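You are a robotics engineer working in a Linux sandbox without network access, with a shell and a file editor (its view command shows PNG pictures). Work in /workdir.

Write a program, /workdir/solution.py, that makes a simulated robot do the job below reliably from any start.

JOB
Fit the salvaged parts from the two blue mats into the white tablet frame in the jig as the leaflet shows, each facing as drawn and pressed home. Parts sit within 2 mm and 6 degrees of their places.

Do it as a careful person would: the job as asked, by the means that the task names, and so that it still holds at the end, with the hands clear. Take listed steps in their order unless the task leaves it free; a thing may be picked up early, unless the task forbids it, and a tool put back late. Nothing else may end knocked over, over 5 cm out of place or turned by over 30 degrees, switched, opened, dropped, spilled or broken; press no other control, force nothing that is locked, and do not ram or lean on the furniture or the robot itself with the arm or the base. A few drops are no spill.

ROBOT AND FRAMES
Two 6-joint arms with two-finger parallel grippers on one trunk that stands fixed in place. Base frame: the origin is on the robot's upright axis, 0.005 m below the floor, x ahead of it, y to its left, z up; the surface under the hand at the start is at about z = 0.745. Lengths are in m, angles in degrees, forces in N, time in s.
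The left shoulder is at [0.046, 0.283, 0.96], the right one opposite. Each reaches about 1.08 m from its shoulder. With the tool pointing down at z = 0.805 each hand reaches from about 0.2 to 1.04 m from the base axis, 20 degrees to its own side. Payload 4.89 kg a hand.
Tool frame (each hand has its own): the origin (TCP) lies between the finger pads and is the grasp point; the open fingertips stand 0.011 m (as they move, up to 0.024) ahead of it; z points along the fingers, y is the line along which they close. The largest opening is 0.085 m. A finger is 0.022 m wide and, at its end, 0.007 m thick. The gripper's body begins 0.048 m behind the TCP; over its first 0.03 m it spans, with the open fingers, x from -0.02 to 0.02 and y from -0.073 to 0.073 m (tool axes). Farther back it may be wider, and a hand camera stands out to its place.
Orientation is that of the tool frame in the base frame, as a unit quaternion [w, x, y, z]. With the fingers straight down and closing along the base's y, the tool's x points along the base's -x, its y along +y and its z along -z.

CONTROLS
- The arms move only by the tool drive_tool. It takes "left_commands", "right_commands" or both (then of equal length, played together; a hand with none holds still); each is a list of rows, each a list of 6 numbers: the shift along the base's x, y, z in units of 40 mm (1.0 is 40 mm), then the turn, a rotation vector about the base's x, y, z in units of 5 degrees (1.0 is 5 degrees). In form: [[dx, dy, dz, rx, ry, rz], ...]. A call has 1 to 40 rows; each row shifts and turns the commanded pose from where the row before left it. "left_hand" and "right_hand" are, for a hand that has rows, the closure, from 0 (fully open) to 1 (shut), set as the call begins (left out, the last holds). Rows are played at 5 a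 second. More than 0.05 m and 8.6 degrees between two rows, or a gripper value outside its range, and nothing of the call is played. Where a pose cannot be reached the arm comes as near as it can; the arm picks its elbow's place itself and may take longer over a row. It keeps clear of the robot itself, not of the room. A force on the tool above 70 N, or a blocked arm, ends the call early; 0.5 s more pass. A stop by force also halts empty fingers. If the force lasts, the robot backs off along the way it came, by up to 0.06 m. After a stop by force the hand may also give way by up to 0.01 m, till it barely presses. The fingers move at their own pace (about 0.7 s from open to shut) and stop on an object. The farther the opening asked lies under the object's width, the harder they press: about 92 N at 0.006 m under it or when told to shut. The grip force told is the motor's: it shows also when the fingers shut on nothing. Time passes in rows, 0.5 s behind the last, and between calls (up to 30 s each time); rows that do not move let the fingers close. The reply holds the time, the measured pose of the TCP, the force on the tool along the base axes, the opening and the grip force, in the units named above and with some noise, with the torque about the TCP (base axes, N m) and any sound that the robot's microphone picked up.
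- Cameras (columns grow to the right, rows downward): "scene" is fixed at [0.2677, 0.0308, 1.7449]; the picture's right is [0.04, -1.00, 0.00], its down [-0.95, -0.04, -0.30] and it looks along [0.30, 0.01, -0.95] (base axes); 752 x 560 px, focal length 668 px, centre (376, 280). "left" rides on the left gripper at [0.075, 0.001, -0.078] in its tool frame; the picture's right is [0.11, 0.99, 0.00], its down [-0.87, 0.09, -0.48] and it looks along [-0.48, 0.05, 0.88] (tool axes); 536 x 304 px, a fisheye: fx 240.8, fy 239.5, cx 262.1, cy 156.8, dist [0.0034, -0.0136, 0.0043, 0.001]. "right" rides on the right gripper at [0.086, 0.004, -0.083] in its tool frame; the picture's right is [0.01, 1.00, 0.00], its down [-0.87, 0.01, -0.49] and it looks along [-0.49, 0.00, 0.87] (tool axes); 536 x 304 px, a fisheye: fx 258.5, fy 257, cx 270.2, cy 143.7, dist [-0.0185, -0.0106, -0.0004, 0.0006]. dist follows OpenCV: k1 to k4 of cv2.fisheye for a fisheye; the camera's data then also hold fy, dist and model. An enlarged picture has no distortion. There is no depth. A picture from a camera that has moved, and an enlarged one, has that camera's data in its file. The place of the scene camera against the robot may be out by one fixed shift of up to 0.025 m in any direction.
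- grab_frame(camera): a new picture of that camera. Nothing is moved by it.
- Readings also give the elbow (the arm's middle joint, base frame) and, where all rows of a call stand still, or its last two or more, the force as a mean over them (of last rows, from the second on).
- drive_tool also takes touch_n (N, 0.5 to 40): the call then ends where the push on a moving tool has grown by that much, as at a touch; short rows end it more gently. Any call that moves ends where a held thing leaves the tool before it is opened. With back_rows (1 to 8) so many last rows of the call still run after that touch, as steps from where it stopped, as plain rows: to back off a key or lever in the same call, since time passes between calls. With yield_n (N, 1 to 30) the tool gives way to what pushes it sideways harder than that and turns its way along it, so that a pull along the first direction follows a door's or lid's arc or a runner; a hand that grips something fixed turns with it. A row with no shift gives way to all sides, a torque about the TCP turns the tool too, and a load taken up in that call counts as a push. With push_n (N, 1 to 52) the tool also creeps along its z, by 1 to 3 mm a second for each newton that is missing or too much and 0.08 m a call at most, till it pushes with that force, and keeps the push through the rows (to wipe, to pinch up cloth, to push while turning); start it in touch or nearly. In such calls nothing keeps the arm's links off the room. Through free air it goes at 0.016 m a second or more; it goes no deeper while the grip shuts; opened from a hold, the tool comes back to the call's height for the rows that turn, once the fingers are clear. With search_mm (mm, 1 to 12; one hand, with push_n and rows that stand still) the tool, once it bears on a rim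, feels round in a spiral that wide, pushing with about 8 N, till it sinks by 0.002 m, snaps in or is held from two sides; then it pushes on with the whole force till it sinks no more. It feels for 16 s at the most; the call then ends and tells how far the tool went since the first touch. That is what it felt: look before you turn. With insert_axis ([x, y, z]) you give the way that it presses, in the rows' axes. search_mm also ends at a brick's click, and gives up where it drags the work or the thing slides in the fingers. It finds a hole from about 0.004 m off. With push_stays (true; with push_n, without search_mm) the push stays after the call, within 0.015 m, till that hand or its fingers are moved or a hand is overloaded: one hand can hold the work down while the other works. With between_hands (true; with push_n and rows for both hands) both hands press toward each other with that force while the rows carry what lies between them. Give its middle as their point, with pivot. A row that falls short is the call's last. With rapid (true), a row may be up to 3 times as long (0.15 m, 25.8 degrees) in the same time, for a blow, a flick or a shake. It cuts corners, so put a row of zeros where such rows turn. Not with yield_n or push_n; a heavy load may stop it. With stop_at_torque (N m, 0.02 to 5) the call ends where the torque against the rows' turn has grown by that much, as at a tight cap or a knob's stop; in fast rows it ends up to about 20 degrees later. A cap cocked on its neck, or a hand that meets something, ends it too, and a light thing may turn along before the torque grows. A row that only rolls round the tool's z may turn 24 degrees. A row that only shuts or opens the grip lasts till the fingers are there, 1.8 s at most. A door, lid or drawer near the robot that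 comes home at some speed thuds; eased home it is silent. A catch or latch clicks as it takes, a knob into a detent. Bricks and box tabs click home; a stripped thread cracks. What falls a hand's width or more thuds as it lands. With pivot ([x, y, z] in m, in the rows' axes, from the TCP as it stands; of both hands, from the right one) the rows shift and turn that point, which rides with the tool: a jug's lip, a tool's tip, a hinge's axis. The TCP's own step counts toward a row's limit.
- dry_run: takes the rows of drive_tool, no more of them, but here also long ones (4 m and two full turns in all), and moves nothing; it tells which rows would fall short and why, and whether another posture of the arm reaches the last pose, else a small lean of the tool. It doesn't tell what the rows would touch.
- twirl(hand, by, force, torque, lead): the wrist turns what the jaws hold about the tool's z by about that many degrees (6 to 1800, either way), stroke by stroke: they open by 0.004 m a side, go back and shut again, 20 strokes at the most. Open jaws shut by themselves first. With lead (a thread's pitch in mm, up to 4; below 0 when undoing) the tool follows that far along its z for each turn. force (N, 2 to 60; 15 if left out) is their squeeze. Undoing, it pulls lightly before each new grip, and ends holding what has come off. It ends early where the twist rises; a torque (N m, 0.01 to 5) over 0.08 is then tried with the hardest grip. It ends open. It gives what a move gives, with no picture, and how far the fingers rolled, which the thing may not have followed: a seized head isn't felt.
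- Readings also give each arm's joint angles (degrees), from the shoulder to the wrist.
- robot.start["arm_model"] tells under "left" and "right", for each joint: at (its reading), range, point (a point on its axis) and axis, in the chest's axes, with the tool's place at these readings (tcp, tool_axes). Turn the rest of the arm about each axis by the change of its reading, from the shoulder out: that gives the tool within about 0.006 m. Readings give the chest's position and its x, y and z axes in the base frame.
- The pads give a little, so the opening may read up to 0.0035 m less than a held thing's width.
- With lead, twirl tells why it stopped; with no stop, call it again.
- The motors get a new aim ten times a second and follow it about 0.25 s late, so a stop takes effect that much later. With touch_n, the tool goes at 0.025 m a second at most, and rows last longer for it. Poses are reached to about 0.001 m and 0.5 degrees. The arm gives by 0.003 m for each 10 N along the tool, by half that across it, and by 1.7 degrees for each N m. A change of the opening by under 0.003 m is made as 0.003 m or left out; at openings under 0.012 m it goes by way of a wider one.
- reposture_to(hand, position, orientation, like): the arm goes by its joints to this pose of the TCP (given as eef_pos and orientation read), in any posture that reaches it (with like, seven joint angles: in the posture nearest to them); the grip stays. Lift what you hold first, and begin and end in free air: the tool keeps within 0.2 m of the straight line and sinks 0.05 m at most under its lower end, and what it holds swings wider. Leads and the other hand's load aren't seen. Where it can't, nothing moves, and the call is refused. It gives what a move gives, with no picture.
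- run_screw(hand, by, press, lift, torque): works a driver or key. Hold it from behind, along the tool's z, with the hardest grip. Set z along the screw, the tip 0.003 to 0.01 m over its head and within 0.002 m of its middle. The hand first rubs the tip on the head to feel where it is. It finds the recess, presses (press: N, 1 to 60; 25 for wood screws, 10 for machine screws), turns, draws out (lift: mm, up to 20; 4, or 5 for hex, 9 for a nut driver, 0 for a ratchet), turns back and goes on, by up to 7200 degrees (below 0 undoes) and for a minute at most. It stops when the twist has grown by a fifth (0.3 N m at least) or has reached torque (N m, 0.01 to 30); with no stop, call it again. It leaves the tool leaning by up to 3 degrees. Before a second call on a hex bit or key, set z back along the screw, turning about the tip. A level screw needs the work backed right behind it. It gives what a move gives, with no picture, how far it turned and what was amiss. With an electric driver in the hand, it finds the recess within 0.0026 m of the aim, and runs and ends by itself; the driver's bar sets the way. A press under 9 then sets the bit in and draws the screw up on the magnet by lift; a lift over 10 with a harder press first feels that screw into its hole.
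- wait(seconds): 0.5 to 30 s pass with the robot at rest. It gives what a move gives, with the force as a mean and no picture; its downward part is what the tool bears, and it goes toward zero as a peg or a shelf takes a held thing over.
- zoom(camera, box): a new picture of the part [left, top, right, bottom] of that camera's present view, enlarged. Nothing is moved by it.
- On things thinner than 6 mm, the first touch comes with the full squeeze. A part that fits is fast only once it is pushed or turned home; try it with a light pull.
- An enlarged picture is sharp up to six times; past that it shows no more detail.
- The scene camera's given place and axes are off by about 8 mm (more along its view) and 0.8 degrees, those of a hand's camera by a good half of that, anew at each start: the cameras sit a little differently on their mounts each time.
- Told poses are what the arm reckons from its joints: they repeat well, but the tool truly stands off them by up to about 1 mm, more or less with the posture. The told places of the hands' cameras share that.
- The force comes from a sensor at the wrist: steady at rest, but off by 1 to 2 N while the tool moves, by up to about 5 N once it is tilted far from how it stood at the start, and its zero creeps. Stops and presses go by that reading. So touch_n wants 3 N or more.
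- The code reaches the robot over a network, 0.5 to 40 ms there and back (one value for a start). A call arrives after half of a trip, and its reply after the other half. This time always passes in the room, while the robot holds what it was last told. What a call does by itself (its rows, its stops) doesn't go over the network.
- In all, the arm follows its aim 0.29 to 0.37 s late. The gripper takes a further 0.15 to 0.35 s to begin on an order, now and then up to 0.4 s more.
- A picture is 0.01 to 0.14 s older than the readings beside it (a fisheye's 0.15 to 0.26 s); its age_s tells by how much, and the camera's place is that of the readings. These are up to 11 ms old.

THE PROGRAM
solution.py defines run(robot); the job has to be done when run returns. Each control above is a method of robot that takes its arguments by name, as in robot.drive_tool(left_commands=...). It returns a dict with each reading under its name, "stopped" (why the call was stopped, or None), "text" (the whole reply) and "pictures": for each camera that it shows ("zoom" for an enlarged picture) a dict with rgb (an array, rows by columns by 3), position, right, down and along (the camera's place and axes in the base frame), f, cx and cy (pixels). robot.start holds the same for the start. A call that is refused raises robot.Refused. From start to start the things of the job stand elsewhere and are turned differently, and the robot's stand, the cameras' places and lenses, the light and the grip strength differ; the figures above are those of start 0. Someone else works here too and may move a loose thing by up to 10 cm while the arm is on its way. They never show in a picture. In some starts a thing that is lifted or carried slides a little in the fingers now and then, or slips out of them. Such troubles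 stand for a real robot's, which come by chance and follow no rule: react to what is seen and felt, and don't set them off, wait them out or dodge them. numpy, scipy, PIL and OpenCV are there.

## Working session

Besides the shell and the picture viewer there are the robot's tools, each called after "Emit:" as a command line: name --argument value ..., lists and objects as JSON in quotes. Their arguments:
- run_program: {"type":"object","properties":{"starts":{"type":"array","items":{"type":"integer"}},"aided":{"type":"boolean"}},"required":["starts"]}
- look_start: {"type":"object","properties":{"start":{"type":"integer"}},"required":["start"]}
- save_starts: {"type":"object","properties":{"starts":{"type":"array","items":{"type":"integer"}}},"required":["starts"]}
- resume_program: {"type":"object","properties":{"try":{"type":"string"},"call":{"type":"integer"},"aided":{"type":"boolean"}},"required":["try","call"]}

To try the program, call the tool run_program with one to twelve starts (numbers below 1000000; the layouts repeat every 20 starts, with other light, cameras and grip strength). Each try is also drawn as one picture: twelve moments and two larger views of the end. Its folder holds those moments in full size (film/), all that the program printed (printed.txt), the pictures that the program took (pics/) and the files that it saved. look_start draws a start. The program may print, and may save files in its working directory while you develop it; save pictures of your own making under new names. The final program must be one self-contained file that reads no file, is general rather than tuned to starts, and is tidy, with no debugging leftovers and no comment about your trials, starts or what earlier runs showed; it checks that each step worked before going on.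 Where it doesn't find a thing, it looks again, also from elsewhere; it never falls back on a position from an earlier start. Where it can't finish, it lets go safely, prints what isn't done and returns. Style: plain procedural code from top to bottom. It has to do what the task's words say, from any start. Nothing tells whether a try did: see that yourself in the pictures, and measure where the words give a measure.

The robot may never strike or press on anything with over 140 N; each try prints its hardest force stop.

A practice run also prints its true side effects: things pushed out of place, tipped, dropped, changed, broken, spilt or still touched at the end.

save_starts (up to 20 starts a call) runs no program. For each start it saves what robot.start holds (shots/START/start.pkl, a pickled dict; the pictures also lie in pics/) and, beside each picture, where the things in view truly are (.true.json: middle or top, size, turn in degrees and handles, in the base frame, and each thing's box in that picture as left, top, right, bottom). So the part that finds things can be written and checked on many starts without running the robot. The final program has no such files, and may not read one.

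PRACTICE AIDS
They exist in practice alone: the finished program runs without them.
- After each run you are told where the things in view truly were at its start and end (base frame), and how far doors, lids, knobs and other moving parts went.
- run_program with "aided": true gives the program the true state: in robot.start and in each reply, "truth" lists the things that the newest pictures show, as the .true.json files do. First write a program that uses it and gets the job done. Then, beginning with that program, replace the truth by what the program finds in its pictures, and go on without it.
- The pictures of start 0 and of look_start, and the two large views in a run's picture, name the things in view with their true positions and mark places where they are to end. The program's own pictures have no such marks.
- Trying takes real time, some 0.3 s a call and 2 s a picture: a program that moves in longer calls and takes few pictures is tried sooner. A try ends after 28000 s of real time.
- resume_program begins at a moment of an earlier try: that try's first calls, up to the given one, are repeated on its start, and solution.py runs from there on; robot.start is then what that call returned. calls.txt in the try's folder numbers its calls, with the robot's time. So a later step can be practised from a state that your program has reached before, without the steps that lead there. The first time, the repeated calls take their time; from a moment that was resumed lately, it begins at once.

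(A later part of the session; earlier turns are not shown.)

```bash
cd /workdir/dev && cat s3*.py s4_survey.py
```

```text
# ---------------------------------------------------------------- the hands

UPRIGHT = np.diag([-1.0, 1.0, -1.0, 1.0])
STILL = [0.0] * 6
WIDEST = 85.1
TABLE = 745
REACH = 920  # from the shoulder to the wrist


def read(hand, what):
    return np.array(hand.reply[hand.name + "_" + what])


def opening_of(hand):
    return 1000 * float(read(hand, "gripper_width"))


def hand_pose(hand):
    """The TCP's pose in upright axes: z away from the fingertips, y along the closing, the camera at -x."""
    pose = pose_of(1000 * read(hand, "eef_pos"))
    pose[:3, :3] = Rotation.from_quat(np.roll(read(hand, "orientation"), -1)).as_matrix()
    return pose @ UPRIGHT


def fingertips(hand):
    return carry(hand_pose(hand), (0, 0, -tip_reach(opening_of(hand))))


def holds(hand):
    return opening_of(hand) > 1 and (read(hand, "grasp_force") > 4 or opening_of(hand) > hand.asked + 2)


def load_on(hand):
    return np.array(hand.reply.get(hand.name + "_mean force", read(hand, "force")))


def told_camera(picture):
    pose = pose_of(1000 * np.array(picture["position"]))
    pose[:3, :3] = Rotation.from_matrix(np.c_[picture["right"], picture["down"], picture["along"]]).as_matrix()
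    return pose


def new_hand(robot, name):
    fisheye = robot.start["pictures"][name]
    axis = 1000 * np.array(robot.start["arm_model"][name]["point"][0][:2])
    hand = SimpleNamespace(robot=robot, name=name, reply=robot.start, fisheye=fisheye, axis=axis, fix=np.eye(4),
                           gain=130 / np.median(fisheye["rgb"]), asked=WIDEST, snapped=False)
    hand.mount = inverse(hand_pose(hand)) @ told_camera(fisheye)
    return hand


def wrist_turn(hand, pose):
    """The direction of the arm at this pose, and how far the hand is turned from it."""
    x, y = pose[:2, 3] - hand.axis
    bearing = np.degrees(np.arctan2(y, x) + np.sign(hand.axis[1]) * np.arcsin(min(133 / np.hypot(x, y), 1)))
    return bearing, wrapped(angles_of(pose)[0] - bearing)


def stretch(hand, pose):
    """How far the wrist is from the shoulder at this pose."""
    return length(carry(pose, (0, 0, 255)) - (*hand.axis, 960))


def row(shift=(0, 0, 0), turn=(0, 0, 0)):
    return [float(value) for value in (*np.divide(shift, 40), *np.divide(turn, 5))]


def drive(hand, rows, opening=None, **options):
    if opening is not None:
        hand.asked = np.clip(opening, 0, WIDEST)
        options[hand.name + "_hand"] = float(1 - hand.asked / WIDEST)
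    hand.reply = hand.robot.drive_tool(**{hand.name + "_commands": rows}, **options)
    heard = " ".join(line for line in hand.reply["text"].splitlines() if line.startswith("heard"))
    if "snap" in heard or "pop" in heard:
        hand.snapped = heard.rfind("snap") > heard.rfind("pop")
    return hand.reply


def move(hand, goal, opening=None, stride=40):
    """Go straight to the pose, in the motors' whole steps, turning the way round that the wrist allows."""
    start = hand_pose(hand)
    end = pose_of(start[:3, 3] + np.rint((goal - start)[:3, 3]))
    end[:3, :3] = Rotation.from_rotvec(np.rint(2 * turn_between(start, goal)) / 2, degrees=True).as_matrix() @ start[:3, :3]
    a, b = (np.r_[pose[:3, 3], sum(wrist_turn(hand, pose)), angles_of(pose)[1:]] for pose in (start, end))
    yaw, pitch, roll = np.abs(b - a)[3:]
    count = int(max(length((b - a)[:3]) / stride, np.hypot(yaw + roll, pitch) / 8)) + 1
    way = [pose_of(values[:3], *values[3:]) for values in np.linspace(a, b, count + 1)]
    rows = [row((q - p)[:3, 3], turn_between(p, q)) for p, q in zip(way, way[1:])] + [STILL] * 2
    for first in range(0, len(rows), 40):
        if drive(hand, rows[first:first + 40], opening)["stopped"]:
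            raise RuntimeError("the %s arm was stopped: %s" % (hand.name, hand.reply["stopped"]))


def lower(hand, depth, force=4):
    """Go down slowly by that much at most; tells whether something was touched."""
    return bool(drive(hand, [row((0, 0, -1))] * max(round(depth), 1), touch_n=force)["stopped"])


def rise(hand, height, opening=None):
    count = int(height / 25) + 1
    drive(hand, [row((0, 0, height / count))] * count, opening)


def point_camera(hand, point, distance, yaw, tilt, opening=WIDEST):
    """Set the hand's camera that far from the point, looking at it; with less tilt if the arm is too short."""
    goals = [pose_of(point, yaw, tilt - less) @ pose_of(-carry(hand.mount, (0, 0, distance))) for less in range(0, 28, 4)]
    move(hand, min(goals, key=lambda goal: max(stretch(hand, goal), REACH)), opening)


def park(hand):
    place = pose_of((400, 1.2 * hand.axis[1], TABLE + 200))
    if length((hand_pose(hand) - place)[:3, 3]) > 20:
        move(hand, place)


def release(hand):
    """Open and rise. A light part may cling to a pad, so feel for it and set it down again."""
    for _ in range(4):
        drive(hand, [STILL], opening_of(hand) + 4)
        rise(hand, 28)
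        drive(hand, [STILL], opening_of(hand) - 8)
        if not holds(hand):
            return
        note("ERR clings")  #DEV
        lower(hand, 30)


def let_go(hand):
    """Put down whatever the hand holds, right where it is, and get clear of the work."""
    if holds(hand):
        lower(hand, 40) or lower(hand, 40)
        release(hand)
    if fingertips(hand)[2] < TABLE + 65:
        rise(hand, TABLE + 70 - fingertips(hand)[2])


def stitched(pictures):
    """One lens and image from enlarged pictures that were all taken from one place."""
    f = np.median([p["f"] for p in pictures])
    frames = np.array([(np.array([(0, 0), p["rgb"].shape[1::-1]]) - (p["cx"], p["cy"])) * f / p["f"] for p in pictures])
    low, high = frames[:, 0].min(axis=0), frames[:, 1].max(axis=0)
    image = np.full((*np.rint(high - low).astype(int)[::-1], 3), np.nan, np.float32)
    for picture, (x, y) in zip(pictures, frames[:, 0] - low):
        k = f / picture["f"]
        tile = cv2.warpAffine(np.float32(picture["rgb"]), np.array([(k, 0, x + (k - 1) / 2), (0, k, y + (k - 1) / 2)]),
                              image.shape[1::-1], borderValue=(np.nan,) * 3)
        shared = (image > 20) & (tile > 20)
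        exposure = np.median(image[shared] / tile[shared]) if shared.any() else 1
        image = np.where(np.isnan(image), exposure * tile, image)
    return {**pictures[0], "rgb": np.nan_to_num(image), "f": f, "fy": f, "cx": -low[0], "cy": -low[1]}


def look(hand, points=None, tile=300):
    """A view from the hand's camera: all of it, or round the points, enlarged in tiles of at most so many pixels."""
    tool = hand_pose(hand)
    if points is None:
        picture = hand.robot.grab_frame(camera=hand.name)["pictures"][hand.name]
    else:
        pixels = to_pixels(hand.fisheye, tool @ hand.mount @ hand.fix, points)
        size = np.array(hand.fisheye["rgb"].shape[1::-1])
        low = np.clip(pixels.min(axis=0), 0, size - 40)
        high = np.clip(pixels.max(axis=0), low + 40, size)
        counts = np.ceil((high - low) / tile).astype(int)
        overlap = 16
        step = (high - low - overlap) / counts
        boxes = [np.r_[low + step * at, low + step * at + step + overlap] for at in np.ndindex(*counts)]
        picture = stitched([hand.robot.zoom(camera=hand.name, box=np.rint(box).astype(int).tolist())["pictures"]["zoom"]
                            for box in boxes])
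    image = cv2.GaussianBlur((picture["rgb"] * hand.gain).astype(np.float32), (0, 0), 0.6)
    return SimpleNamespace(lens=picture, camera=told_camera(picture) @ hand.fix, image=image,
                           blockers=gripper_boxes(tool, opening_of(hand)))


def around(model, pose, margin):
    """The corners of a thing's outline, widened by the margin."""
    return carry(pose, model.corners + margin * np.sign(model.corners))


# ---------------------------------------------------------------- finding the frame and the parts

JIG = 17  # how far the jig stands out round the frame
STAND = 8  # how high the parts' stands are over the mats
LEAFLET = 125  # the leaflet stands farther than this behind the frame's middle, leaning back


def spot_frame(hand):
    """Look over the table from high up till the frame shows; returns its rough pose and scale."""
    for x, y in ((600, 0), (560, 200), (560, -200), (430, 0)):
        guess = pose_of((x, y, TABLE + 12))
        point_camera(hand, guess[:3, 3], 450, 0, 12)
        view = look(hand)
        for scale in (1.0, 0.94, 1.06, 0.88, 1.12):
            model = build_model(DRAWINGS["frame"], scale)
            for pose in candidates(view, model, guess, 300, count=1):
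                nearer = look(hand, around(model, pose, 30))
                pose, share = fit_pose([nearer], model, pose, (9, 9, 30, 5, 0.3, 0.3), (6, 4, 2, 1.5))
                if share > 0.6:
                    eye = nearer.camera[:3, 3]
                    farther = (guess[2, 3] - eye[2]) / (pose[2, 3] - eye[2])
                    return pose_of(eye + farther * (pose[:3, 3] - eye), angles_of(pose)[0]), scale * farther
    raise RuntimeError("the frame is not to be seen")


def sight_frame(view, model, guess, radius, turn):
    """The frame's pose in this view, or None."""
    for height in (0, -8, 8, -16, 16):
        for pose in candidates(view, model, nudged(guess, (0, 0, height)), radius, turn, count=1):
            pose, share = fit_pose([view], model, pose, (9, 9, 15, 3, 2, 2), (5, 3, 2, 1.2))
            if share > 0.6:
                return pose
    return None


def calibrate(hand, frame, scale):
    """From six views of the frame and a touch, find how the hand's camera sits, the frame's pose and its scale."""
    model, sightings, whites = build_model(DRAWINGS["frame"], scale), [], []
    for aside, distance, yaw, tilt in ((0, 320, 0, 0), (0, 220, -85, 0), (80, 220, 0, 0), (0, 220, 85, 0),
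                                       (-80, 220, 0, 0), (0, 170, 0, 20)):
        point_camera(hand, frame[:3, 3] + (0, aside, 0), distance, yaw, tilt)
        view = look(hand, around(model, frame, 15), 600)
        pose = sight_frame(view, model, frame, 30, 4)
        if pose is not None:
            index, seen, _ = measure_edges(view, model, pose, 1.0)
            sightings.append((told_camera(view.lens), index, carry(inverse(view.camera), seen)))
            white = carry(pose, model.spots[(model.colours == WHITE).all(axis=1)])
            whites.append(np.median(colours_at(view, white[None, in_sight(view, white)])[0], axis=0))
    if len(sightings) < 5:
        raise RuntimeError("the %s camera does not see the frame well" % hand.name)

    def errors(values, touches):
        pose, cameras = nudged(frame, values[6:12]), [nudged(told, values[:6]) for told, _, _ in sightings]
        return np.concatenate([edge_errors(model, pose, camera[:3, 3], index, carry(camera, seen), 1 + values[12])
                               for camera, (_, index, seen) in zip(cameras, sightings)]
                              + [np.full(300, carry(inverse(pose), tip)[2]) for tip in touches])

    values = least_squares(errors, np.zeros(13), x_scale="jac", loss="soft_l1", f_scale=0.3, args=([],)).x
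    move(hand, pose_of(nudged(frame, values[6:12])[:3, 3] + (0, 0, tip_reach(0) + 14)), 0)
    if not lower(hand, 28):
        raise RuntimeError("the %s hand does not feel the frame" % hand.name)
    tip = fingertips(hand)
    note("touch", carry(inverse(nudged(frame, values[6:12])), tip))  #DEV
    rise(hand, 60)
    values = least_squares(errors, values, x_scale="jac", loss="soft_l1", f_scale=0.3, args=([tip],)).x
    hand.fix, frame = nudged(np.eye(4), values[:6]), nudged(frame, values[6:12])
    hand.gain = hand.gain / np.median(whites, axis=0) * WHITE
    note("calibrate", hand.name, len(sightings), values[:6], 1000 * scale * (1 + values[12]), frame)  #DEV
    return frame, scale * (1 + values[12])


def find_mats(hand, frame):
    """The corners of the two blue mats."""
    centre, cell = frame[:3, 3] - (0, 0, 10), 3
    grid = ground_grid(centre, 650, cell)
    mask = np.zeros(grid.shape[:2], bool)
    for aside in (0, 150, -150):
        point_camera(hand, centre + (-20, aside, 0), 480, 0, 12)
        view = look(hand)
        red, green, blue = colours_at(view, grid).transpose(2, 0, 1)
        mask |= (blue > 1.3 * red) & (blue > green) & (blue > 40) & in_sight(view, grid)
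        solid = cv2.morphologyEx(mask.astype(np.uint8), cv2.MORPH_OPEN, np.ones((3, 3), np.uint8))
        boxes = [cv2.minAreaRect(outline) for outline in cv2.findContours(solid, cv2.RETR_EXTERNAL, cv2.CHAIN_APPROX_SIMPLE)[0]
                 if cv2.contourArea(outline) * cell ** 2 > 20000]
        mats = [grid[0, 0] + np.c_[cell * cv2.boxPoints(box), np.zeros(4)] for box in boxes]
        if len(mats) >= 2:
            return sorted(mats, key=lambda mat: length(mat.mean(axis=0) - centre))[:2]
    raise RuntimeError("the two blue mats are not to be seen")


def use_hand(job, hand):
    """Get the other hand out of this one's way."""
    for other in job.hands:
        if other is not hand:
            park(other)
    return hand


def nearer_hand(job, place):
    return use_hand(job, min(job.hands, key=lambda hand: length(place[:2] - hand.axis)))


def square(place, half):
    return place + [(x, y, 0) for x in (-half, half) for y in (-half, half)]


def is_plain(part):
    return len(DRAWINGS[part.name]) == 1


def seat_of(job, part):
    return job.frame @ part.seat


def other_parts(job, part):
    """The models and poses of the other parts, as far as they are known."""
    return [(other.model, seat_of(job, other) if other.done else other.pose)
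            for other in job.parts if other is not part and not other.lost]


def survey(job, corners, yaw=0):
    """A sharp view of the area between the corners, and the area's middle."""
    middle = pose_of((*corners[:, :2].mean(axis=0), job.frame[2, 3] - 3))
    hand = nearer_hand(job, middle[:3, 3])
    point_camera(hand, middle[:3, 3], 380, yaw, 12)
    return look(hand, corners, 130), middle


def spot_parts(job):
    """Give each part the place on the mats where it shows best; the richly marked ones choose first."""
    surveys, height = [survey(job, mat) for mat in job.mats], None
    keep("survey", views=[v for v, _ in surveys], middles=[m for _, m in surveys], scale=job.scale)  #DEV
    for part in sorted(job.parts, key=lambda part: (is_plain(part), -part.model.size.prod())):
        quality, pose, view = best_of(
            (*recognise(without(view, other_parts(job, part), 8), part.model, middle, 150), view) for view, middle in surveys)
        note("spot", part.name, quality, pose)  #DEV
        if quality > LIKELY and height is not None:
            part.pose, part.lost = level(along_sight(view, pose, height - pose[2, 3])), False
        else:
            quality, part.pose, _ = examine(job, part, pose[:3, 3], [TOP])
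            part.lost = quality < FOUND
        part.home = part.pose
        if height is None and not part.lost:
            height = part.pose[2, 3]
    for part in job.parts:
        if part.lost:
            find(job, part, far_places(job, part))
            part.home = part.pose


def odds(part, face, views, pose):
    """What is added to a face's match. A can's top is dimpled; the key counts as top up till it fails to snap in."""
    if not is_plain(part) or face == SIDE:
        return {TOP: 0.2, SIDE: -0.05, BACK: 0}[face]
    top_up = not part.doubted
    if part.name.endswith("can"):
        top_up = np.mean([dimple_contrast(view, part.faces[face], pose) for view in views]) > 6
    return 0 if top_up == (face == TOP) else -1


def examine(job, part, place, faces, margin=8):
    """Look at the place from above and from two sides: how well the part shows there, its pose and its upper face."""
    within = (np.abs(carry(inverse(job.frame), place)[:2]) < job.model.size / 2 + JIG).all()
    place, size = np.r_[place[:2], job.frame[2, 3] - (0 if within else 7)], part.model.size.max()
    hand, radius, views = nearer_hand(job, place), margin + size / 3, []
    for yaw, tilt in ((0, 20), (55, 0), (-55, 0)):
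        point_camera(hand, place, 185, yaw, tilt)
        views.append(without(look(hand, square(place, radius + size / 2 + 8), 600), other_parts(job, part)))
        if len(views) == 1:
            sightings = [recognise(views[0], part.faces[face], pose_of(place), radius, heights=(0, 5, -5))
                         for face in faces]
            if best_of(sightings)[0] < FAINT:
                note("  examine", "-", best_of(sightings)[0], place)  #DEV
                return 0.0, pose_of(place), TOP
    keep("examine " + part.name, views=views, place=place, radius=radius, scale=job.scale, frame=job.frame, all=_D.truth)  #DEV
    matches = []
    for face, (from_above, sighting) in zip(faces, sightings):
        quality, pose = settle(views, part.faces[face], sighting)
        note("  examine", face, quality, from_above, odds(part, face, views, pose), pose)  #DEV
        bonus = odds(part, face, views, pose)
        matches.append((quality + bonus, max(quality, (quality + from_above) / 2) + bonus, pose, face))
    return best_of(matches)[1:]


def find(job, part, places):
    """Examine the (place, margin) pairs till the part shows well; the longer that takes, the less will do."""
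    best = 0.0, part.pose, TOP
    for count, (place, margin) in enumerate(places):
        best = best_of([best, examine(job, part, place, range(len(part.faces)), margin)])
        if best[0] > max(SURE - 0.02 * count, FOUND):
            break
    if best[0] < FOUND:
        raise LookupError("the %s is not to be seen" % part.name)
    _, part.pose, part.face = best
    part.model, part.lost = part.faces[part.face], False


def by_leaflet(job, part, place):
    return place[0] > max(job.frame[0, 3] + LEAFLET, part.home[0, 3] + 10)


def far_places(job, part):
    """Look over the mats, the frame and what lies round them for places where the part may be."""
    places = [(mat.mean(axis=0) + corner) / 2 for mat in job.mats for corner in mat] + [job.frame[:3, 3]]
    places.sort(key=lambda place: length(place - part.pose[:3, 3]))
    rounds = [(0, TOP), (45, TOP)] + [(0, BACK), (0, SIDE)] * (len(part.faces) > 1)
    for (yaw, face), place in itertools.product(rounds, [part.pose[:3, 3], *places]):
        view, middle = survey(job, square(place, 150), yaw)
        quality, pose = recognise(without(view, other_parts(job, part)), part.faces[face], middle, 150, heights=(-8, 2))
        note("search", part.name, place, quality, pose)  #DEV
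        keep("search " + part.name, views=[view], middle=middle, pose=pose, scale=job.scale)  #DEV
        if quality > (GOOD if face != TOP or by_leaflet(job, part, pose[:3, 3]) else FAINT):
            yield pose[:3, 3], 8


def overview(job, part):
    """A view of the part's first place, the frame and what lies round them."""
    corners = np.vstack([square(part.home[:3, 3], 130), around(job.model, job.frame, 40)])
    middle = (corners.min(axis=0) + corners.max(axis=0)) / 2
    hand = nearer_hand(job, middle)
    point_camera(hand, middle + (70, 0, 0), 450, 0, 12)
    return look(hand, corners, 220)


def changed_places(job, part, before):
    """Where, apart from the part's first place, a new overview differs from the earlier one by more than a shift."""
    after, size = overview(job, part), part.faces[TOP].size
    keep("change " + part.name, views=[before, after], frame=job.frame, home=part.home, scale=job.scale)  #DEV
    grid = ground_grid((part.home + job.frame)[:3, 3] / 2, 380, 1)
    old, new = colours_at(before, grid), colours_at(after, grid)
    seen = in_sight(before, grid) & in_sight(after, grid) & old.any(axis=2) & new.any(axis=2)
    seen &= outside_by((0, 0, *size, 0), carry(inverse(part.home), grid)) > 0
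    seen = cv2.erode(np.uint8(seen), np.ones((11, 11))) > 0
    old, new = (cv2.GaussianBlur(np.log(image + 25), (0, 0), 0.7) for image in (old, new))
    new -= np.median((new - old)[seen], axis=0)
    bounds, change = np.array([cv2.erode(old, None), cv2.dilate(old, None)]), 1
    for shift in itertools.product(range(-6, 7, 2), repeat=2):
        excess = length(new - np.clip(new, *np.roll(bounds, shift, axis=(1, 2))), axis=2)
        excess = np.tanh(np.maximum(excess / 0.15 - 0.3, 0)) * seen
        change = np.minimum(change, cv2.GaussianBlur(excess, (0, 0), size.mean() / 4))
    peaks = (change == cv2.dilate(change, np.ones((21, 21)))) & (change > 0.2)
    for value, place in sorted(zip(change[peaks], grid[peaks]), key=lambda p: -p[0])[:4]: note("  change", value, place)  #DEV
    return [place for place in grid[peaks][np.argsort(-change[peaks])] if not by_leaflet(job, part, place)][:3]


def likely_places(job, part, before):
    """Where the part was left, where something has changed, round its first place, and then anywhere."""
    if not part.lost:
        yield part.pose[:3, 3], 14
    for place in changed_places(job, part, before):
        yield place, 8
    yield part.home[:3, 3], 35
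    yield from far_places(job, part)
```

```bash
cd /workdir/dev && cat s5_task.py
```

```text
# ---------------------------------------------------------------- choosing a grip

def bay_of(job):
    """A free place on the frame's floor, turned so that the nearer hand can lean far across it to its own side."""
    place = carry(job.frame, (0, 15, 0))
    hand = min(job.hands, key=lambda hand: length(place[:2] - hand.axis))
    side = np.sign(hand.axis[1])
    return pose_of(place, wrist_turn(hand, pose_of(place + (0, 250 * side, 0)))[0] + 90 + 90 * side)


def topples(part):
    return part.model.size.min() < part.model.height


def width_in(part, grip):
    return np.abs(grip[:2, 1]) @ part.model.size


def foot_of(part):
    """The height of the part's lowest corner."""
    return carry(part.pose, part.model.corners)[:, 2].min()


def obstacles(job, part):
    """Points on the ground round the part and on all that stands out: the rim, the jig, the mats' edges,
    the seats' corners, the parts' stands and the other parts."""
    points = [ground_grid((*part.pose[:2, 3], foot_of(part)), 75, 3).reshape(-1, 3)]
    points += [carry(job.frame, border_of((0, 0, *(job.model.size + 2 * margin), 0, height), 3)[0])
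               for margin, height in ((-2, 4.4), (JIG / 2, -3), (JIG, -3))]
    points += [np.linspace(mat, np.roll(mat, 1, axis=0), 80).reshape(-1, 3) + (0, 0, part.home[2, 3] - STAND - mat[0, 2])
               for mat in job.mats]
    for other in job.parts:
        top, corners = other.faces[TOP], raised(seat_of(job, other), 2 if other.seat[2, 3] < 1 else 0.6)
        points += [around(top, corners, (*margins, 0)) for margins in ((1, 1), (1, -3), (-3, 1))]
        points.append(carry(other.home, top.spots[::5] * (0.85, 0.85, 0)))
    return np.vstack(points + [carry(pose, model.spots * (1.08, 1.08, 1)) for model, pose in other_parts(job, part)])


def held_off(points, tips, width):
    """How far short of this pose of their tips the points would stop the open fingers."""
    x, y, z = carry(inverse(tips), points).T
    return z[(np.abs(x) < 12.5) & (np.abs(np.abs(y) - width / 2 - 6) < 6.5)].max(initial=0)


def leaning(grip, lean):
    """The grip leant over, with the fingertips' lower corner where their middle was."""
    return grip @ pose_of(pitch=lean) @ pose_of((11 if lean < 0 else -11, 0, 0))


def bite_of(part, grip):
    """How far the pads reach down the part's sides, where it is widest; 0 if they hardly meet it."""
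    model, width = part.model, width_in(part, grip)
    x, y, z = carry(inverse(grip), model.points[model.drops >= 0] * (1, 1, 0) + (0, 0, model.height)).T
    met = z[(np.abs(x) < 11) & (y > width / 2 - 0.3) & (z > 0)]
    return min(met.max(), model.height) if len(met) * model.spacing > 2 and width < WIDEST - 15 else 0


def spare_grips(part):
    """Grips for a part that lies close to other things, each with its cost."""
    grips = []
    for turn in range(0, 360, 90):
        half = width_in(part, pose_of(yaw=turn + 90)) / 2
        for along in np.linspace(-half - 7, half + 7, 15):
            grip = pose_of(yaw=turn) @ pose_of((along, 0, 0))
            overhang = max(abs(along) - half - 2, 0) / 2
            grips += [(grip, 2 + abs(along) / 5 + overhang), (leaning(grip, 25), 4 + abs(along - 2) / 5)]
    return grips


def reach_cost(job, hand, poses):
    """Prefer a short reach and an upright hand, clear of the leaflet and with the camera on the near side."""
    reach = max(stretch(hand, nudged(tips, (0, 0, 50))) for tips in poses)
    cost = reach / 100 + 1000 * (reach > REACH)
    for tips in poses:
        _, pitch, roll = angles_of(tips)
        x, y, z = (carry(tips, [(-70, 0, 105), (0, 0, 230)]) - job.frame[:3, 3]).T
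        cost += np.max((x + 40 - LEAFLET - z / 3) * (np.abs(y) < 280), initial=0) / 5
        cost += 2 * max(0, -tips[0, 0]) + abs(roll) / 8 + abs(pitch) / 25
        cost += 1000 * (abs(wrist_turn(hand, tips)[1]) > 168 or abs(roll) > 30 or not -32 < pitch < 50)
    return cost


def choose_grip(job, part, first_try):
    """The hand, the fingertips' pose on the part, and whether that takes it to its seat or only to the bay.

    Returns None if no grip has a fair chance.
    """
    points, options = obstacles(job, part), []
    grips = [(nudged(part.grip, (0, 0, 0, flip)), 0) for flip in (0, 180)] + ([] if first_try else spare_grips(part))
    targets = [(True, seat_of(job, part), 0)] if part.face == TOP else []
    targets.append((False, bay_of(job), 100 if first_try or len(part.faces) == 1 or lies_in_bay(job, part) else 5))
    for same, (grip, cost) in itertools.product(range(0, 360, period_of(part)), grips):
        pose, width, bite = nudged(part.pose, (0, 0, 0, same)), width_in(part, grip), bite_of(part, grip)
        start = pose @ grip
        high = 0 if first_try else held_off(points, start, width)
        if bite - high < 0.5:
            continue
        risk = 6 * max(min(3.5, part.model.height) + high - bite, 0) + high
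        risk += sum(abs(miss[:3, 1] @ start[:3, 1]) * 100 / (10 + length((miss - start)[:2, 3])) for miss in part.misses)
        for hand, (to_seat, target, detour) in itertools.product(job.hands, targets):
            drop = max(held_off(points, target @ grip, width) - high, 0) if cost else 0
            total = cost + risk + detour + 3 * drop + reach_cost(job, hand, [start, target @ grip])
            options.append((-total, hand, pose, grip, to_seat))
    if not options or best_of(options)[0] < -1000:
        return None
    total, hand, part.pose, grip, to_seat = best_of(options)
    note("=====", part.name, hand.name, "face", part.face, "seat" if to_seat else "bay", -total, grip)  #DEV
    return use_hand(job, hand), grip, to_seat


def period_of(part):
    """The turn after which the part looks the same as it lies."""
    return {TOP: part.period, SIDE: 180, BACK: min(part.period, 180)}[part.face]


# ---------------------------------------------------------------- fitting the parts

# The leaflet's steps: the part, its seat in the frame's drawing, the turn after which it looks the same,
# the grip (place along its x, turn of the hand, depth under its top) and whether it snaps in.
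STEPS = [
    ("charging board", (82, -57, 0.7), 360, (0, 90, 3.6), True),
    ("main board", (-13, -57, 0.55), 360, (-52, 0, 4.2), True),
    ("square shield can", (-13, -57, 3.2), 90, (0, 0, 3.5), True),
    ("long shield can", (-51, -57, 3.2), 180, (0, 90, 3.5), True),
    ("flex link", (54, -57, 3.35), 180, (0, 90, 4.6), True),
    ("headphone jack", (-103, -61, 0), 360, (0, 0, 3.7), True),
    ("side key", (-120.55, 44.45, 0), 180, (0, 90, 3.7), True),
    ("camera module", (-99, 66, 0), 90, (0, 0, 4.2), True),
    ("aerial block", (-93, 30, 0), 180, (0, 0, 3.6), True),
    ("buzzer motor", (104, 38, 0), 90, (0, 0, 4.2), True),
    ("narrow board", (96, 68, 0.55), 360, (0, 90, 3.5), True),
    ("speaker", (-102, -16, 0), 180, (0, 0, 3.9), False),
    ("speaker", (104, -8, 0), 180, (0, 0, 3.9), False),
    ("battery", (-41, 20, 0), 360, (0, 90, 3.7), False),
    ("battery", (41, 20, 0), 360, (0, 90, 3.7), False),
]
GIVE = np.array([0.37, 0.37, 0.43])  # how far the arm gives way, in mm for each newton


def see_frame(job, hand, part, pose):
    """Measure the frame anew, for it lies loose in the jig; the part at this pose hides some of it."""
    hidden = [(part.model, pose)] + [(other.model, seat_of(job, other)) for other in job.parts if other.done]
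    view = without(look(hand, around(job.model, job.frame, 5), 600), hidden)
    frame, share = fit_pose([view], job.model, job.frame, (3, 3, 1, 1, 0.4, 0.4), (4, 2, 1.2, 0.8))
    note("frame", share, inverse(job.frame) @ frame)  #DEV
    if share < 0.7:
        keep("frame", views=[view], frame=job.frame, scale=job.scale)  #DEV
        back = hand_pose(hand)
        point_camera(hand, job.frame[:3, 3], 280, angles_of(back)[0], 0, None)
        frame = sight_frame(without(look(hand), hidden[1:]), job.model, job.frame, 110, 20)
        note("frame again", frame)  #DEV
        move(hand, back)
    if frame is None:
        raise RuntimeError("the frame is not to be seen")
    job.frame = frame


def see_part(hand, part, guess, radius, turn):
    """A close view of the part, how well it shows and where; of its like-looking turns that nearest to the guess."""
    view = look(hand, around(part.model, guess, radius + 6), 600)
    quality, pose = recognise(view, part.model, guess, radius, turn, (0, -4, 4))
    note("  see", quality, inverse(guess) @ pose)  #DEV
    keep("see " + part.name, views=[view], pose=pose, guess=guess, scale=_D.scale, face=part.face)  #DEV
    turned = angles_of(inverse(guess) @ pose)[0]
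    return view, quality, nudged(pose, (0, 0, 0, wrapped(turned, period_of(part)) - turned))


def touch_top(hand, part, yaw, above=8):
    """Set the shut fingertips on the middle of the part; returns how much higher it is than it looked."""
    top = carry(part.pose, (0, 0, part.model.height))
    move(hand, pose_of(top + (0, 0, tip_reach(0) + above), yaw), 0)
    drive(hand, [STILL], 0)
    lower(hand, above + 6)
    return fingertips(hand)[2] - top[2]


def measure_part(hand, part, grip, radius):
    """Find just where the level part lies, from above and from the side."""
    guess, yaw = level(part.pose), angles_of(part.pose @ grip)[0]
    point_camera(hand, guess[:3, 3], 175, yaw, 20)
    above, quality, pose = see_part(hand, part, guess, radius, 180 if part.face == TOP else 10)
    if quality < LIKELY or length(turn_between(guess, pose)) > 20:
        raise RuntimeError("the %s is not where it was" % part.name)
    move(hand, pose_of(pose[:3, 3] + (0, 0, 36 + part.model.height), yaw))
    aside, quality, second = see_part(hand, part, level(pose), 7, 4)
    if quality > LIKELY and part.face != SIDE:
        pose = triangulate([above, aside], [pose, second], part.model)
    part.pose = level(pose)
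    note("seen", part.pose, "moved", inverse(guess) @ part.pose)  #DEV


def close_on(hand, width):
    """Shut the fingers on a thing of that width, gently if that is firm enough; tells whether they have it."""
    drive(hand, [STILL], width - (3 if width > 12 else 1.7))
    if read(hand, "grasp_force") < 8:
        drive(hand, [STILL], width - 7)
    return holds(hand) and abs(opening_of(hand) - width) < 2.3


def pick_up(job, hand, part, grip, higher=0):
    """Grip the part, which felt so much higher than it looked, by its edges and lift it; returns its pose in the hand."""
    width = width_in(part, grip)
    off_stand = length((part.pose - part.home)[:3, 3] / (15, 15, 4)) > 1
    to_ground = abs(angles_of(grip)[1]) > 1 or part.face == SIDE or off_stand and part.model.height < 4.3
    height = -4 if to_ground else higher + part.model.height - part.depth - 0.7 * len(part.misses)
    goal = nudged(part.pose, (0, 0, height)) @ nudged(grip, (0, 0, tip_reach(width)))
    clear = job.frame[2, 3] + 16 - foot_of(part)
    above = raised(goal, max(clear - 4, 18, part.model.height + 8) - height)
    part.misses.append(part.pose @ grip)
    move(hand, above, width + 7)
    drive(hand, [STILL], width + 7)
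    if length((hand_pose(hand) - above)[:3, 3]) > 4 or length(turn_between(hand_pose(hand), above)) > 4:
        raise RuntimeError("the %s arm does not reach the %s that way" % (hand.name, part.name))
    free = load_on(hand)
    if lower(hand, hand_pose(hand)[2, 3] - goal[2, 3]):
        drive(hand, [row((0, 0, -2)), STILL])
    held = inverse(grip)
    held[:3, 3] = carry(inverse(hand_pose(hand)), raised(part.pose, higher / 2)[:3, 3]) * (1, 0, 1)
    caught = close_on(hand, width) and not hand.snapped
    note("grip", opening_of(hand) - width, read(hand, "grasp_force"), "depth", higher + part.model.height - carry(inverse(part.pose), fingertips(hand))[2], read(hand, "force"), held)  #DEV
    if caught:
        drive(hand, [row((0, 0, 2))] * 5 + [STILL] * 3)
        note("load", load_on(hand) - free)  #DEV
    if not caught or not holds(hand):
        raise RuntimeError("the fingers did not get the %s" % part.name)
    if (load_on(hand) - free)[2] < -1.8 or length(load_on(hand) - free) > 3.5:
        raise RuntimeError("the %s does not come free" % part.name)
    part.misses, part.lost = [], True
    rise(hand, max(clear - 2, 6))
    return held


def slide_clear(job, part):
    """Drag a part that is hard to grip towards open ground, with the shut fingertips."""
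    points = obstacles(job, part)
    points = points[points[:, 2] > min(foot_of(part) + 1.5, job.frame[2, 3] + 3)]
    steps = [carry(pose_of(yaw=yaw), (22, 0, 0)) for yaw in range(0, 360, 20)]
    rooms = [sum(outside_by((0, 0, *part.model.size, 0), carry(inverse(part.pose), points - share * step)).min()
                 for share in (0.3, 1)) for step in steps]
    step = steps[np.argmax(rooms)]
    note("=====", part.name, "slide", np.rint(step))  #DEV
    hand, part.misses = nearer_hand(job, part.pose[:3, 3]), []
    touch_top(hand, part, 0, 22)
    drive(hand, [STILL] * 2 + [row(step / 12)] * 12, push_n=4)
    rise(hand, 30)
    part.pose = pose_of(step / 2) @ part.pose


def hold_at(hand, part, held, pose, stride=10):
    """Carry the part to this pose."""
    mishap(hand, part, held, pose, stride)  #DEV
    move(hand, pose @ inverse(held), stride=stride)
    if not holds(hand):
        raise RuntimeError("the %s slipped out on the way" % part.name)


def put_in_bay(hand, part, held, pose):
    hold_at(hand, part, held, raised(pose, 26), 20)
    hold_at(hand, part, held, raised(pose, 16))
    lower(hand, 22)
    release(hand)
    part.pose, part.lost = pose_of(pose[:3, 3]), False


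def lies_in_bay(job, part):
    offset = inverse(bay_of(job)) @ part.pose
    return length(offset[:2, 3]) < 28 and offset[2, 2] > 0.98 and abs(wrapped(angles_of(offset)[0], period_of(part))) < 50


def tip_over(job, part):
    """Give a part that lies in the bay a quarter turn about its length."""
    bay, half = bay_of(job), part.model.size[1] / 2
    turned = angles_of(inverse(bay) @ part.pose)[0]
    part.pose = nudged(part.pose, (0, 0, 0, wrapped(turned, period_of(part)) - turned))
    place, lean, roll = (0.7 - half, 0, 65) if part.face == SIDE else (half + 1.6 * (part.model.height - 3.4), -32, 102)
    note("=====", part.name, "tip face", part.face)  #DEV
    hand, grip = nearer_hand(job, bay[:3, 3]), leaning(pose_of((0, place, 0), -90), lean)
    measure_part(hand, part, grip, 4)
    held = pick_up(job, hand, part, grip)
    part.doubted = False
    put_in_bay(hand, part, held, bay @ pose_of(roll=roll) @ pose_of((0, half, 0)))


def see_held(hand, part, held):
    """How the part sits in the fingers now."""
    guess = hand_pose(hand) @ held
    view = look(hand, around(part.model, guess, 12), 600)
    freedom = (*np.abs(held[:2, :2].T) @ (2, 0.5), 0.1, 0.5, 0.3, 0.3)
    pose, share = fit_pose([view], part.model, guess, freedom)
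    note("hover", share, inverse(guess) @ pose, "grip", read(hand, "grasp_force"))  #DEV
    keep("hover " + part.name, views=[view], pose=pose, guess=guess, scale=_D.scale, tool=hand_pose(hand))  #DEV
    if share < 0.5:
        quality, slid = recognise(view, part.model, guess, 8, 3)
        note("slid", quality, inverse(guess) @ slid)  #DEV
        pose = slid if quality > GOOD else guess
    return inverse(hand_pose(hand)) @ pose


def rub(hand, direction, force):
    """Shift what the hand bears on to and fro, so that it finds its way in."""
    step = direction * (1, 1, 0)
    drive(hand, [STILL] * 2 + [row(step)] * 3 + [row(-step)] * 6 + [row(step)] * 3, push_n=force)


def press(hand, limit):
    """Push harder and harder till the part snaps in, steering against any sideways force; then ease off."""
    steered = np.zeros(3)
    for force in (*range(8, limit, 6), limit, limit):
        if hand.snapped:
            break
        aside = np.rint(read(hand, "force") * GIVE * (1, 1, 0))
        drive(hand, [row(aside)] + [STILL] * 3, push_n=force)
        steered += aside
    note("pressed", read(hand, "force"), hand.snapped, steered)  #DEV
    drive(hand, [row((read(hand, "force") * GIVE * (0, 0, 1) - steered) / 5)] * 5)


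def put_on_seat(job, hand, part, held):
    """Carry the part over its seat, line it up by sight, lower it and let go.

    A part that would topple is pressed in while it is held.
    """
    for height, stride in ((24, 24), (9, 10)):
        hold_at(hand, part, held, raised(seat_of(job, part), height), stride)
        see_frame(job, hand, part, hand_pose(hand) @ held)
    if not topples(part):
        held = see_held(hand, part, held)
    seat = seat_of(job, part)
    seat = mischief(part, seat)  #DEV
    hold_at(hand, part, held, raised(seat, 8))
    lower(hand, 11)
    part.pose, part.lost = seat, False
    note("landed", inverse(part.pose) @ hand_pose(hand) @ held, "tips", fingertips(hand)[2] - seat[2, 3], read(hand, "force"), hand.snapped)  #DEV
    if topples(part) and not hand.snapped:
        rub(hand, seat[:3, 1], 4)
        press(hand, 26)
    release(hand)


def on_its_seat(job, hand, part):
    """Look from above whether the part lies between its seat's corners."""
    for yaw, tilt in ((0, 20), (40, 8)):
        point_camera(hand, seat_of(job, part)[:3, 3], 175, yaw, tilt)
        see_frame(job, hand, part, seat_of(job, part))
        seat = raised(seat_of(job, part), 1)
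        view, quality, pose = see_part(hand, part, seat, 10, 180)
        if quality > LIKELY:
            part.pose = along_sight(view, pose, (seat - pose)[2, 3])
            offset = inverse(seat) @ part.pose
            note("released", offset)  #DEV
            return np.abs(offset[:2, 3]).max() < 1.2 and abs(angles_of(offset)[0]) < 5
    return False


def lies_flat(job, hand, part):
    """Look from two sides whether all of the part's corners are down."""
    views, poses = [], []
    for yaw in (45, -45):
        point_camera(hand, seat_of(job, part)[:3, 3], 175, yaw, 0)
        see_frame(job, hand, part, seat_of(job, part))
        view, _, pose = see_part(hand, part, seat_of(job, part), 5, 8)
        back = inverse(seat_of(job, part))
        view.camera, view.blockers = back @ view.camera, [(back @ box, *ends) for box, *ends in view.blockers]
        views.append(view)
        poses.append(back @ pose)
    offset, share = fit_pose(views, part.model, triangulate(views, poses, part.model), (2, 2, 2, 3, 5, 5), (1, 0.6, 0.4))
    note("flat", offset, carry(offset, part.model.corners)[:, 2], share)  #DEV
    return share > LIKELY and length(offset[:2, 3]) < 1.5 and carry(offset, part.model.corners)[:, 2].max() < 0.9


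def press_home(job, hand, part):
    """Press the part in with the shut fingertips; tells whether it snapped in or, if it has no catch, lies flat."""
    for again in (False, True):
        if not on_its_seat(job, hand, part) or hand.snapped:
            return hand.snapped
        touch_top(hand, part, wrapped(angles_of(part.pose)[0] + 90 * part.model.size.argmax(), 180))
        note("top", fingertips(hand)[2] - seat_of(job, part)[2, 3] - part.model.height, hand.snapped)  #DEV
        if again:
            rub(hand, part.pose[:3, 0], 5)
            rub(hand, part.pose[:3, 1], 5)
        press(hand, 52)
        rise(hand, 40)
        if hand.snapped or not part.snaps and lies_flat(job, hand, part):
            return True
    part.doubted = True
    return False


def take_step(job, part, first_try):
    """Fit the part, or else lay it so that it can be fitted next; tells whether it is home."""
    if part.face != TOP and lies_in_bay(job, part) and len(part.misses) < 2:
        tip_over(job, part)
        return False
    choice = choose_grip(job, part, first_try) if len(part.misses) < 3 else None
    if choice is None:
        slide_clear(job, part)
        return False
    (hand, grip, to_seat), higher = choice, 0
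    if first_try:
        measure_part(hand, part, grip, 14)
        if not topples(part):
            higher = touch_top(hand, part, angles_of(part.pose @ grip)[0])
            note("touched", higher)  #DEV
            rise(hand, 10)
    held = pick_up(job, hand, part, grip, higher)
    if not to_seat:
        put_in_bay(hand, part, held, bay_of(job))
        return False
    put_on_seat(job, hand, part, held)
    return press_home(job, hand, part)


def fit_part(job, part):
    """Bring the part to its seat and press it home; when a step goes wrong, find it again and go on from there."""
    before = overview(job, part)
    for hand in job.hands:
        hand.snapped = False
    for attempt in range(24):
        try:
            if attempt:
                find(job, part, likely_places(job, part, before))
            part.done = take_step(job, part, attempt == 0)
        except job.troubles as trouble:
            print("Trying again: %s." % trouble)
            note("ERR", trouble)  #DEV
            for hand in job.hands:
                let_go(hand)
            part.done = any(hand.snapped for hand in job.hands)
        if part.done:
            return
    raise RuntimeError("the %s could not be fitted" % part.name)


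def take_stock(job):
    """Measure the cameras and the frame, then find the mats and the parts on them."""
    left, right = job.hands
    frame, scale = spot_frame(use_hand(job, left))
    frame, scale = calibrate(left, frame, scale)
    job.mats = sorted(find_mats(left, frame), key=lambda mat: mat[:, 1].mean())
    job.frame, second_scale = calibrate(use_hand(job, right), frame, scale)
    scale = (scale + second_scale) / 2
    _D.scale = job.scale = scale  #DEV
    _D.job = job  #DEV
    job.model = build_model(DRAWINGS["frame"], scale)
    for name, seat, period, (along, turn, depth), snaps in STEPS:
        faces = [build_model(drawing, scale, face != TOP) for face, drawing in enumerate(faces_of(name))]
        job.parts.append(SimpleNamespace(
            name=name, faces=faces, seat=pose_of(np.multiply(seat, scale)), period=period, snaps=snaps,
            grip=pose_of((along * scale, 0, 0), turn), depth=depth,
            face=TOP, model=faces[TOP], pose=None, home=None, misses=[], lost=True, doubted=False, done=False))
    spot_parts(job)


def run(robot):
    job = SimpleNamespace(hands=[new_hand(robot, "left"), new_hand(robot, "right")], parts=[],
                          troubles=(RuntimeError, robot.Refused))
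    try:
        take_stock(job)
        for part in job.parts:
            fit_part(job, part)
        for part in job.parts:
            part.done = part.snaps or on_its_seat(job, nearer_hand(job, part.home[:3, 3]), part)
            if not part.done:
                fit_part(job, part)
        print("All %d parts are fitted." % len(job.parts))
    except (*job.troubles, LookupError) as trouble:
        left = [part.name for part in job.parts if not part.done] if job.parts else ["all parts"]
        print("Stopped: %s. Not fitted: %s." % (trouble, ", ".join(left) or "none"))
        note("STOP", traceback.format_exc())  #DEV
    for hand in job.hands:
        try:
            let_go(hand)
            park(hand)
        except job.troubles as trouble:
            print("The %s hand is not clear: %s." % (hand.name, trouble))
```

```bash
cd /workdir/dev && cat x8.py devtail.py build.sh off.py sm.py show.sh ed.py
```

```text
_rng = None
DROPS = 1.0
def mishap(hand, part, held, pose, stride):
    global _rng
    if _rng is None: _rng = np.random.default_rng(int(abs(_D.job.frame[0, 3]) * 10) + SEED)
    if stride != 24 or getattr(part, "dropped", False): return
    part.dropped = True
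    if _rng.random() > DROPS: return
    a, b = hand_pose(hand), pose @ inverse(held)
    f = _rng.uniform(0.05, 1.0)
    d = (b - a)[:3, 3]; u = d / length(d)
    mid = pose_of(a[:3, 3] + u * max(f * length(d) - 55, 0), angles_of(a)[0] + f * wrapped(sum(wrist_turn(hand, b)) - sum(wrist_turn(hand, a)), 720))
    move(hand, mid, stride=24)
    drive(hand, [row(u * 20)] * 4, opening_of(hand) + 5)
    note("DROP", f)
    raise RuntimeError("dev drop")
SEED = 1
_fit = fit_part
def fit_part(job, part):
    try: _fit(job, part)
    except (RuntimeError, LookupError) as e:
        note("ERR GAVEUP", traceback.format_exc()); part.snaps = True
def tell(part, tag):
    key = {"charging board": "teal", "narrow board": "narrow", "square shield can": "square", "long shield can": "long"}.get(part.name, part.name.split()[0])
    ts = [t for t in getattr(_D, "truth", []) if key in t["name"] and "centre" in t]
    if not ts: return note(tag, "none")
    t = min(ts, key=lambda t: length(np.array(t["centre"]) * 1000 - part.pose[:3, 3]))
    c = np.array(t["centre"]) * 1000
    note(tag, "tilt", t["tilt"], "face", part.face, "at", np.rint(carry(inverse(_D.job.frame), c)), "err", carry(part.pose, (0, 0, part.model.height / 2)) - c)
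_find = find
def find(job, part, places):
    _find(job, part, places); tell(part, "TRUE")


# ---- dev only
import pickle, time, traceback
np.set_printoptions(precision=2, suppress=True, linewidth=220)
_D = SimpleNamespace(log=None, n=0, t=0.0, k=0, all=[])
def _f(a):
    if isinstance(a, np.ndarray) and a.shape == (4, 4):
        return "<%.2f %.2f %.2f | %.2f %.2f %.2f>" % (*a[:3, 3], *angles_of(a))
    if isinstance(a, (float, np.floating)):
        return "%.3f" % a
    if isinstance(a, (list, tuple)):
        return "[" + " ".join(_f(x) for x in a) + "]"
    return str(a)
def note(*a):
    s = "%d %.0f " % (_D.n, _D.t) + " ".join(_f(x) for x in a)
    if _D.log is None: print(s)
    else: _D.log.write(s + "\n"); _D.log.flush()
def keep(tag, **k):
    if _D.log is None: return
    def slim(v):
        if isinstance(v, SimpleNamespace) and hasattr(v, "image"):
            return SimpleNamespace(lens={**v.lens, "rgb": cv2.imencode(".png", np.clip(np.rint(v.lens["rgb"]), 0, 255).astype(np.uint8))[1]}, camera=v.camera, blockers=v.blockers,
                                   gain=v.image.mean(axis=(0, 1)) / v.lens["rgb"].mean(axis=(0, 1)))
        if isinstance(v, list): return [slim(x) for x in v]
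        return v
    pickle.dump({a: slim(v) for a, v in k.items()}, open("k%04d_%s.pkl" % (_D.n, tag.replace(" ", "_")), "wb"))
class _R:
    def __init__(s, r): s.r = r; s.start = r.start; s.Refused = r.Refused
    def __getattr__(s, name):
        def call(**k):
            _D.n += 1
            if _D.n > globals().get('LIMIT', 2200): raise OSError('dev call limit')
            r = getattr(s.r, name)(**k)
            _D.t = r.get("time", _D.t)
            if name in ("zoom", "grab_frame"): _D.truth = r.get("truth") or []; _D.all = (_D.all + _D.truth)[-300:]
            if name in ("drive_tool", "wait"):
                o = {a: v for a, v in k.items() if "commands" not in a}
                for h in ("left", "right"):
                    if h + "_commands" in k:
                        extra = [l for l in r["text"].split("\n") if l and not l.startswith(("left_", "right_", "time", "chest", "left joints", "right joints"))]
                        note("   .", h[0], len(k[h + "_commands"]), {a: round(v, 2) if isinstance(v, float) else v for a, v in o.items()} or "", np.array(r[h + "_eef_pos"]) * 1000, np.array(r[h + "_force"]),
                             "w %.1f g %.0f" % (r[h + "_gripper_width"] * 1000, r[h + "_grasp_force"]), " / ".join(extra)[:400])
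            return r
        return call
_run = run
def run(robot):
    _D.log = open("log.txt", "w"); t = time.time()
    try: _run(_R(robot))
    except Exception: note(traceback.format_exc()); print(traceback.format_exc()[-600:])
    note("real", time.time() - t, "cpu", time.process_time())

if "mischief" not in globals():
    def mischief(part, seat): return seat
if "mishap" not in globals():
    def mishap(*a): pass

def print(*a, **k): note("PRINT", *a) if _D.log else __import__("builtins").print(*a, **k)
#!/bin/bash
# build.sh piece...   (dev build)
cd /workdir/dev; (cat s1_models.py; echo; echo; cat s2_vision.py s3_robot.py "$@" devtail.py) > ../solution.py; python3 -m py_compile ../solution.py
import os,glob,pickle,time,sys
exec(open('/workdir/dev/s1_models.py').read()+open('/workdir/dev/s2_vision.py').read()+open('/workdir/dev/s3_robot.py').read()+''.join(open(f).read() for f in sorted(glob.glob('/workdir/dev/s[4-9]_*.py')))+'\ndef run(r):pass\n'+open('/workdir/dev/devtail.py').read())
from viz import mont
from tr import truth
NM=['battery','battery','speaker','speaker','main board','charging board','long shield can','square shield can','flex link','headphone jack','aerial block','camera module','buzzer motor','narrow board','side key']
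def fat(v):
    if isinstance(v,SimpleNamespace) and hasattr(v,'gain') and hasattr(v,'lens'):
        v.lens['rgb']=cv2.imdecode(v.lens['rgb'],1);v.image=cv2.GaussianBlur((v.lens['rgb']*v.gain).astype(np.float32),(0,0),0.6)
    if isinstance(v,list): return [fat(x) for x in v]
    return v
def load(f): return SimpleNamespace(**{k:fat(v) for k,v in pickle.load(open(sorted(glob.glob(f))[-1],'rb')).items()})
def ortho(view,pose,hx,hy,res,h=0):
    X,Y=np.meshgrid(np.arange(-hx,hx,res)+res/2,np.arange(hy,-hy,-res)-res/2)
    return colours_at(view,carry(pose,np.dstack([X,Y,X*0+h])))
def overlay(view,things,centre=None,half=30,size=300):
    im=np.clip(view.image,0,255).astype(np.uint8)
    c=things[0][1][:3,3] if centre is None else centre
    p=to_pixels(view.lens,view.camera,c);r=half/pixel_size(view,c);k=size/2/r
    A=np.array([[k,0,size/2-k*p[0]],[0,k,size/2-k*p[1]]])
    im=cv2.warpAffine(im,A,(size,size),flags=cv2.INTER_CUBIC)
    for (m,pose),col in zip(things,[(255,0,0),(0,255,0),(255,255,0),(255,0,255)]*9):
        for q in to_pixels(view.lens,view.camera,carry(pose,m.points[clean_edges(view,m,pose)[0]][::2]))@A[:,:2].T+A[:,2]:
            if 0<=q[0]<size-1 and 0<=q[1]<size-1: im[int(round(q[1])),int(round(q[0]))]=col
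    return im
import sys,re,glob
V_=('-v' in sys.argv)
for d in [a for a in sys.argv[1:] if a!='-v']:
    print(d); line=''; last=None
    for l in open(d+'/log.txt'):
        w=l.split()
        if len(w)<3 or not w[0].isdigit(): continue
        k=w[2]
        P=lambda i=0:[float(x) for x in re.findall(r'<([^>]*)>',l)[i].replace('|','').split()]
        V=lambda i=0:[float(x) for x in re.findall(r'\[([^\]]*)\]',l)[i].split()]
        if k=='.':
            if 'heard' in l: line+='*'+re.search(r'heard: *(\w+)',l).group(1)+' '
            if 'stopped' in l and 'as much as' not in l and 'left the tool' not in l: line+='STOP@'+w[0]+' '
            continue
        if k=='=====':
            if 'tip' in w: s='TIP'+w[-1]
            elif 'slide' in w: s='SLIDE'
            else:
                p=P(); i=w.index('face'); s='%s%s>%s'%(w[i-1][0],w[i+1],w[i+2])+('(%.0f,%.0f,%.0f,%.0f c%.0f)'%(p[0],p[1],p[3],p[4],float(w[i+3])) if w[3]==last and not fresh else '')
            if w[3]==last and not fresh: line+='\n    %s %s '%(w[0],s)
            else: print(line); line=w[0].rjust(4)+' '+w[3][:6].ljust(6)+' '+s[0]+' '
            last=w[3]; fresh=False
        elif k=='spot' and float(l.split('<')[0].split()[-1])<0.6: line+='spot:%s %s '%(w[3],l.split('<')[0].split()[-1])
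        elif k=='see' and float(w[3])<0.62: line+='q%.2f '%float(w[3])
        elif k=='frame' and w[3]=='again': line+='FA '
        elif k=='frame' and (float(w[3])<0.8 or max(map(abs,P()[:3]))>2): line+='F%.2f(%.1f,%.1f,%.1f) '%(float(w[3]),*P()[:3])
        elif k=='search': line+='S%s '%l.split('<')[0].split()[-1][:4]
        elif k=='examine': line+='e%s:%.0f '%(w[3],100*float(w[4])) if V_ else {'0':'e','-':'x'}.get(w[3],'')
        elif k=='change' and V_: line+='c%.0f '%(100*float(w[3]))
        elif k=='TRUE': line+='{none} ' if w[3]=='none' else '{%s° %.0f,%.0f,%.0f e%.0f} '%(w[4],*V(),(V(1)[0]**2+V(1)[1]**2)**.5)
        elif k=='touched' and (V_ or abs(float(w[3]))>1.5): line+='t%.1f '%float(w[3])
        elif k=='grip': line+='g%.0f/%.1f '%(float(w[4]),float(w[6]))+('w%.1f '%float(w[3]) if abs(float(w[3]))>1 else '')
        elif k in('hover','slid'):
            p=P()
            if V_ or float(w[3])<.6 or max(abs(p[0]),abs(p[1]))>1: line+='%s%.1f(%.1f,%.1f) '%(k[0],float(w[3]),p[0],p[1])
        elif k=='landed': line+='L%.1f '%P()[2]
        elif k=='released':
            p=P()
            if V_ or max(abs(p[0]),abs(p[1]),abs(p[3])/4)>.8: line+='R[%.1f %.1f %.0f] '%(p[0],p[1],p[3])
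        elif k=='top' and V_: line+='T%.1f '%float(w[3])
        elif k=='pressed': line+='P%.0f '%V()[2]
        elif k=='flat': line+='flat%.1f '%(max(V())); fresh=max(V())<.9
        elif k in('NO','ERR','Traceback','real','STOP'):
            s=' '.join(w[(k=='ERR')+2:])
            for a,b in(('dev drop','DROP'),('did not get','MISS'),('not where','GONE'),('left the tool','SLIP'),('slipped','SLIP'),('come free','STUCK'),('this way up','NOSNAP'),('not reach','REACH')):
                if a in s: s=b
            line+=s[:100]+' '
    print(line)
#!/bin/bash
awk -v a=$2 -v b=$3 '$1>=a && $1<=b' /workdir/runs/$1/log.txt | sed -e 's/(.* hand): the force on the tool changed by as much as was asked.*/TOUCH/' -e 's/  */ /g' -e "s/'//g" | cut -c1-${4:-200}
def edit(f,*pairs):
    s=open(f).read()
    for a,b in zip(pairs[::2],pairs[1::2]):
        assert s.count(a)==1,(f,s.count(a),a)
        s=s.replace(a,b)
    open(f,'w').write(s)
def swap(f,name,new):
    import re
    s=open(f).read()
    m=re.search(r'^def %s\(.*?(?=^\n\n(?:def |# ---|[A-Z])|\Z)'%name,s,re.S|re.M); assert m,name
    open(f,'w').write(s[:m.start()]+new.strip('\n')+'\n'+s[m.end():] if new else s[:m.start()]+s[m.end()+2:])
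```

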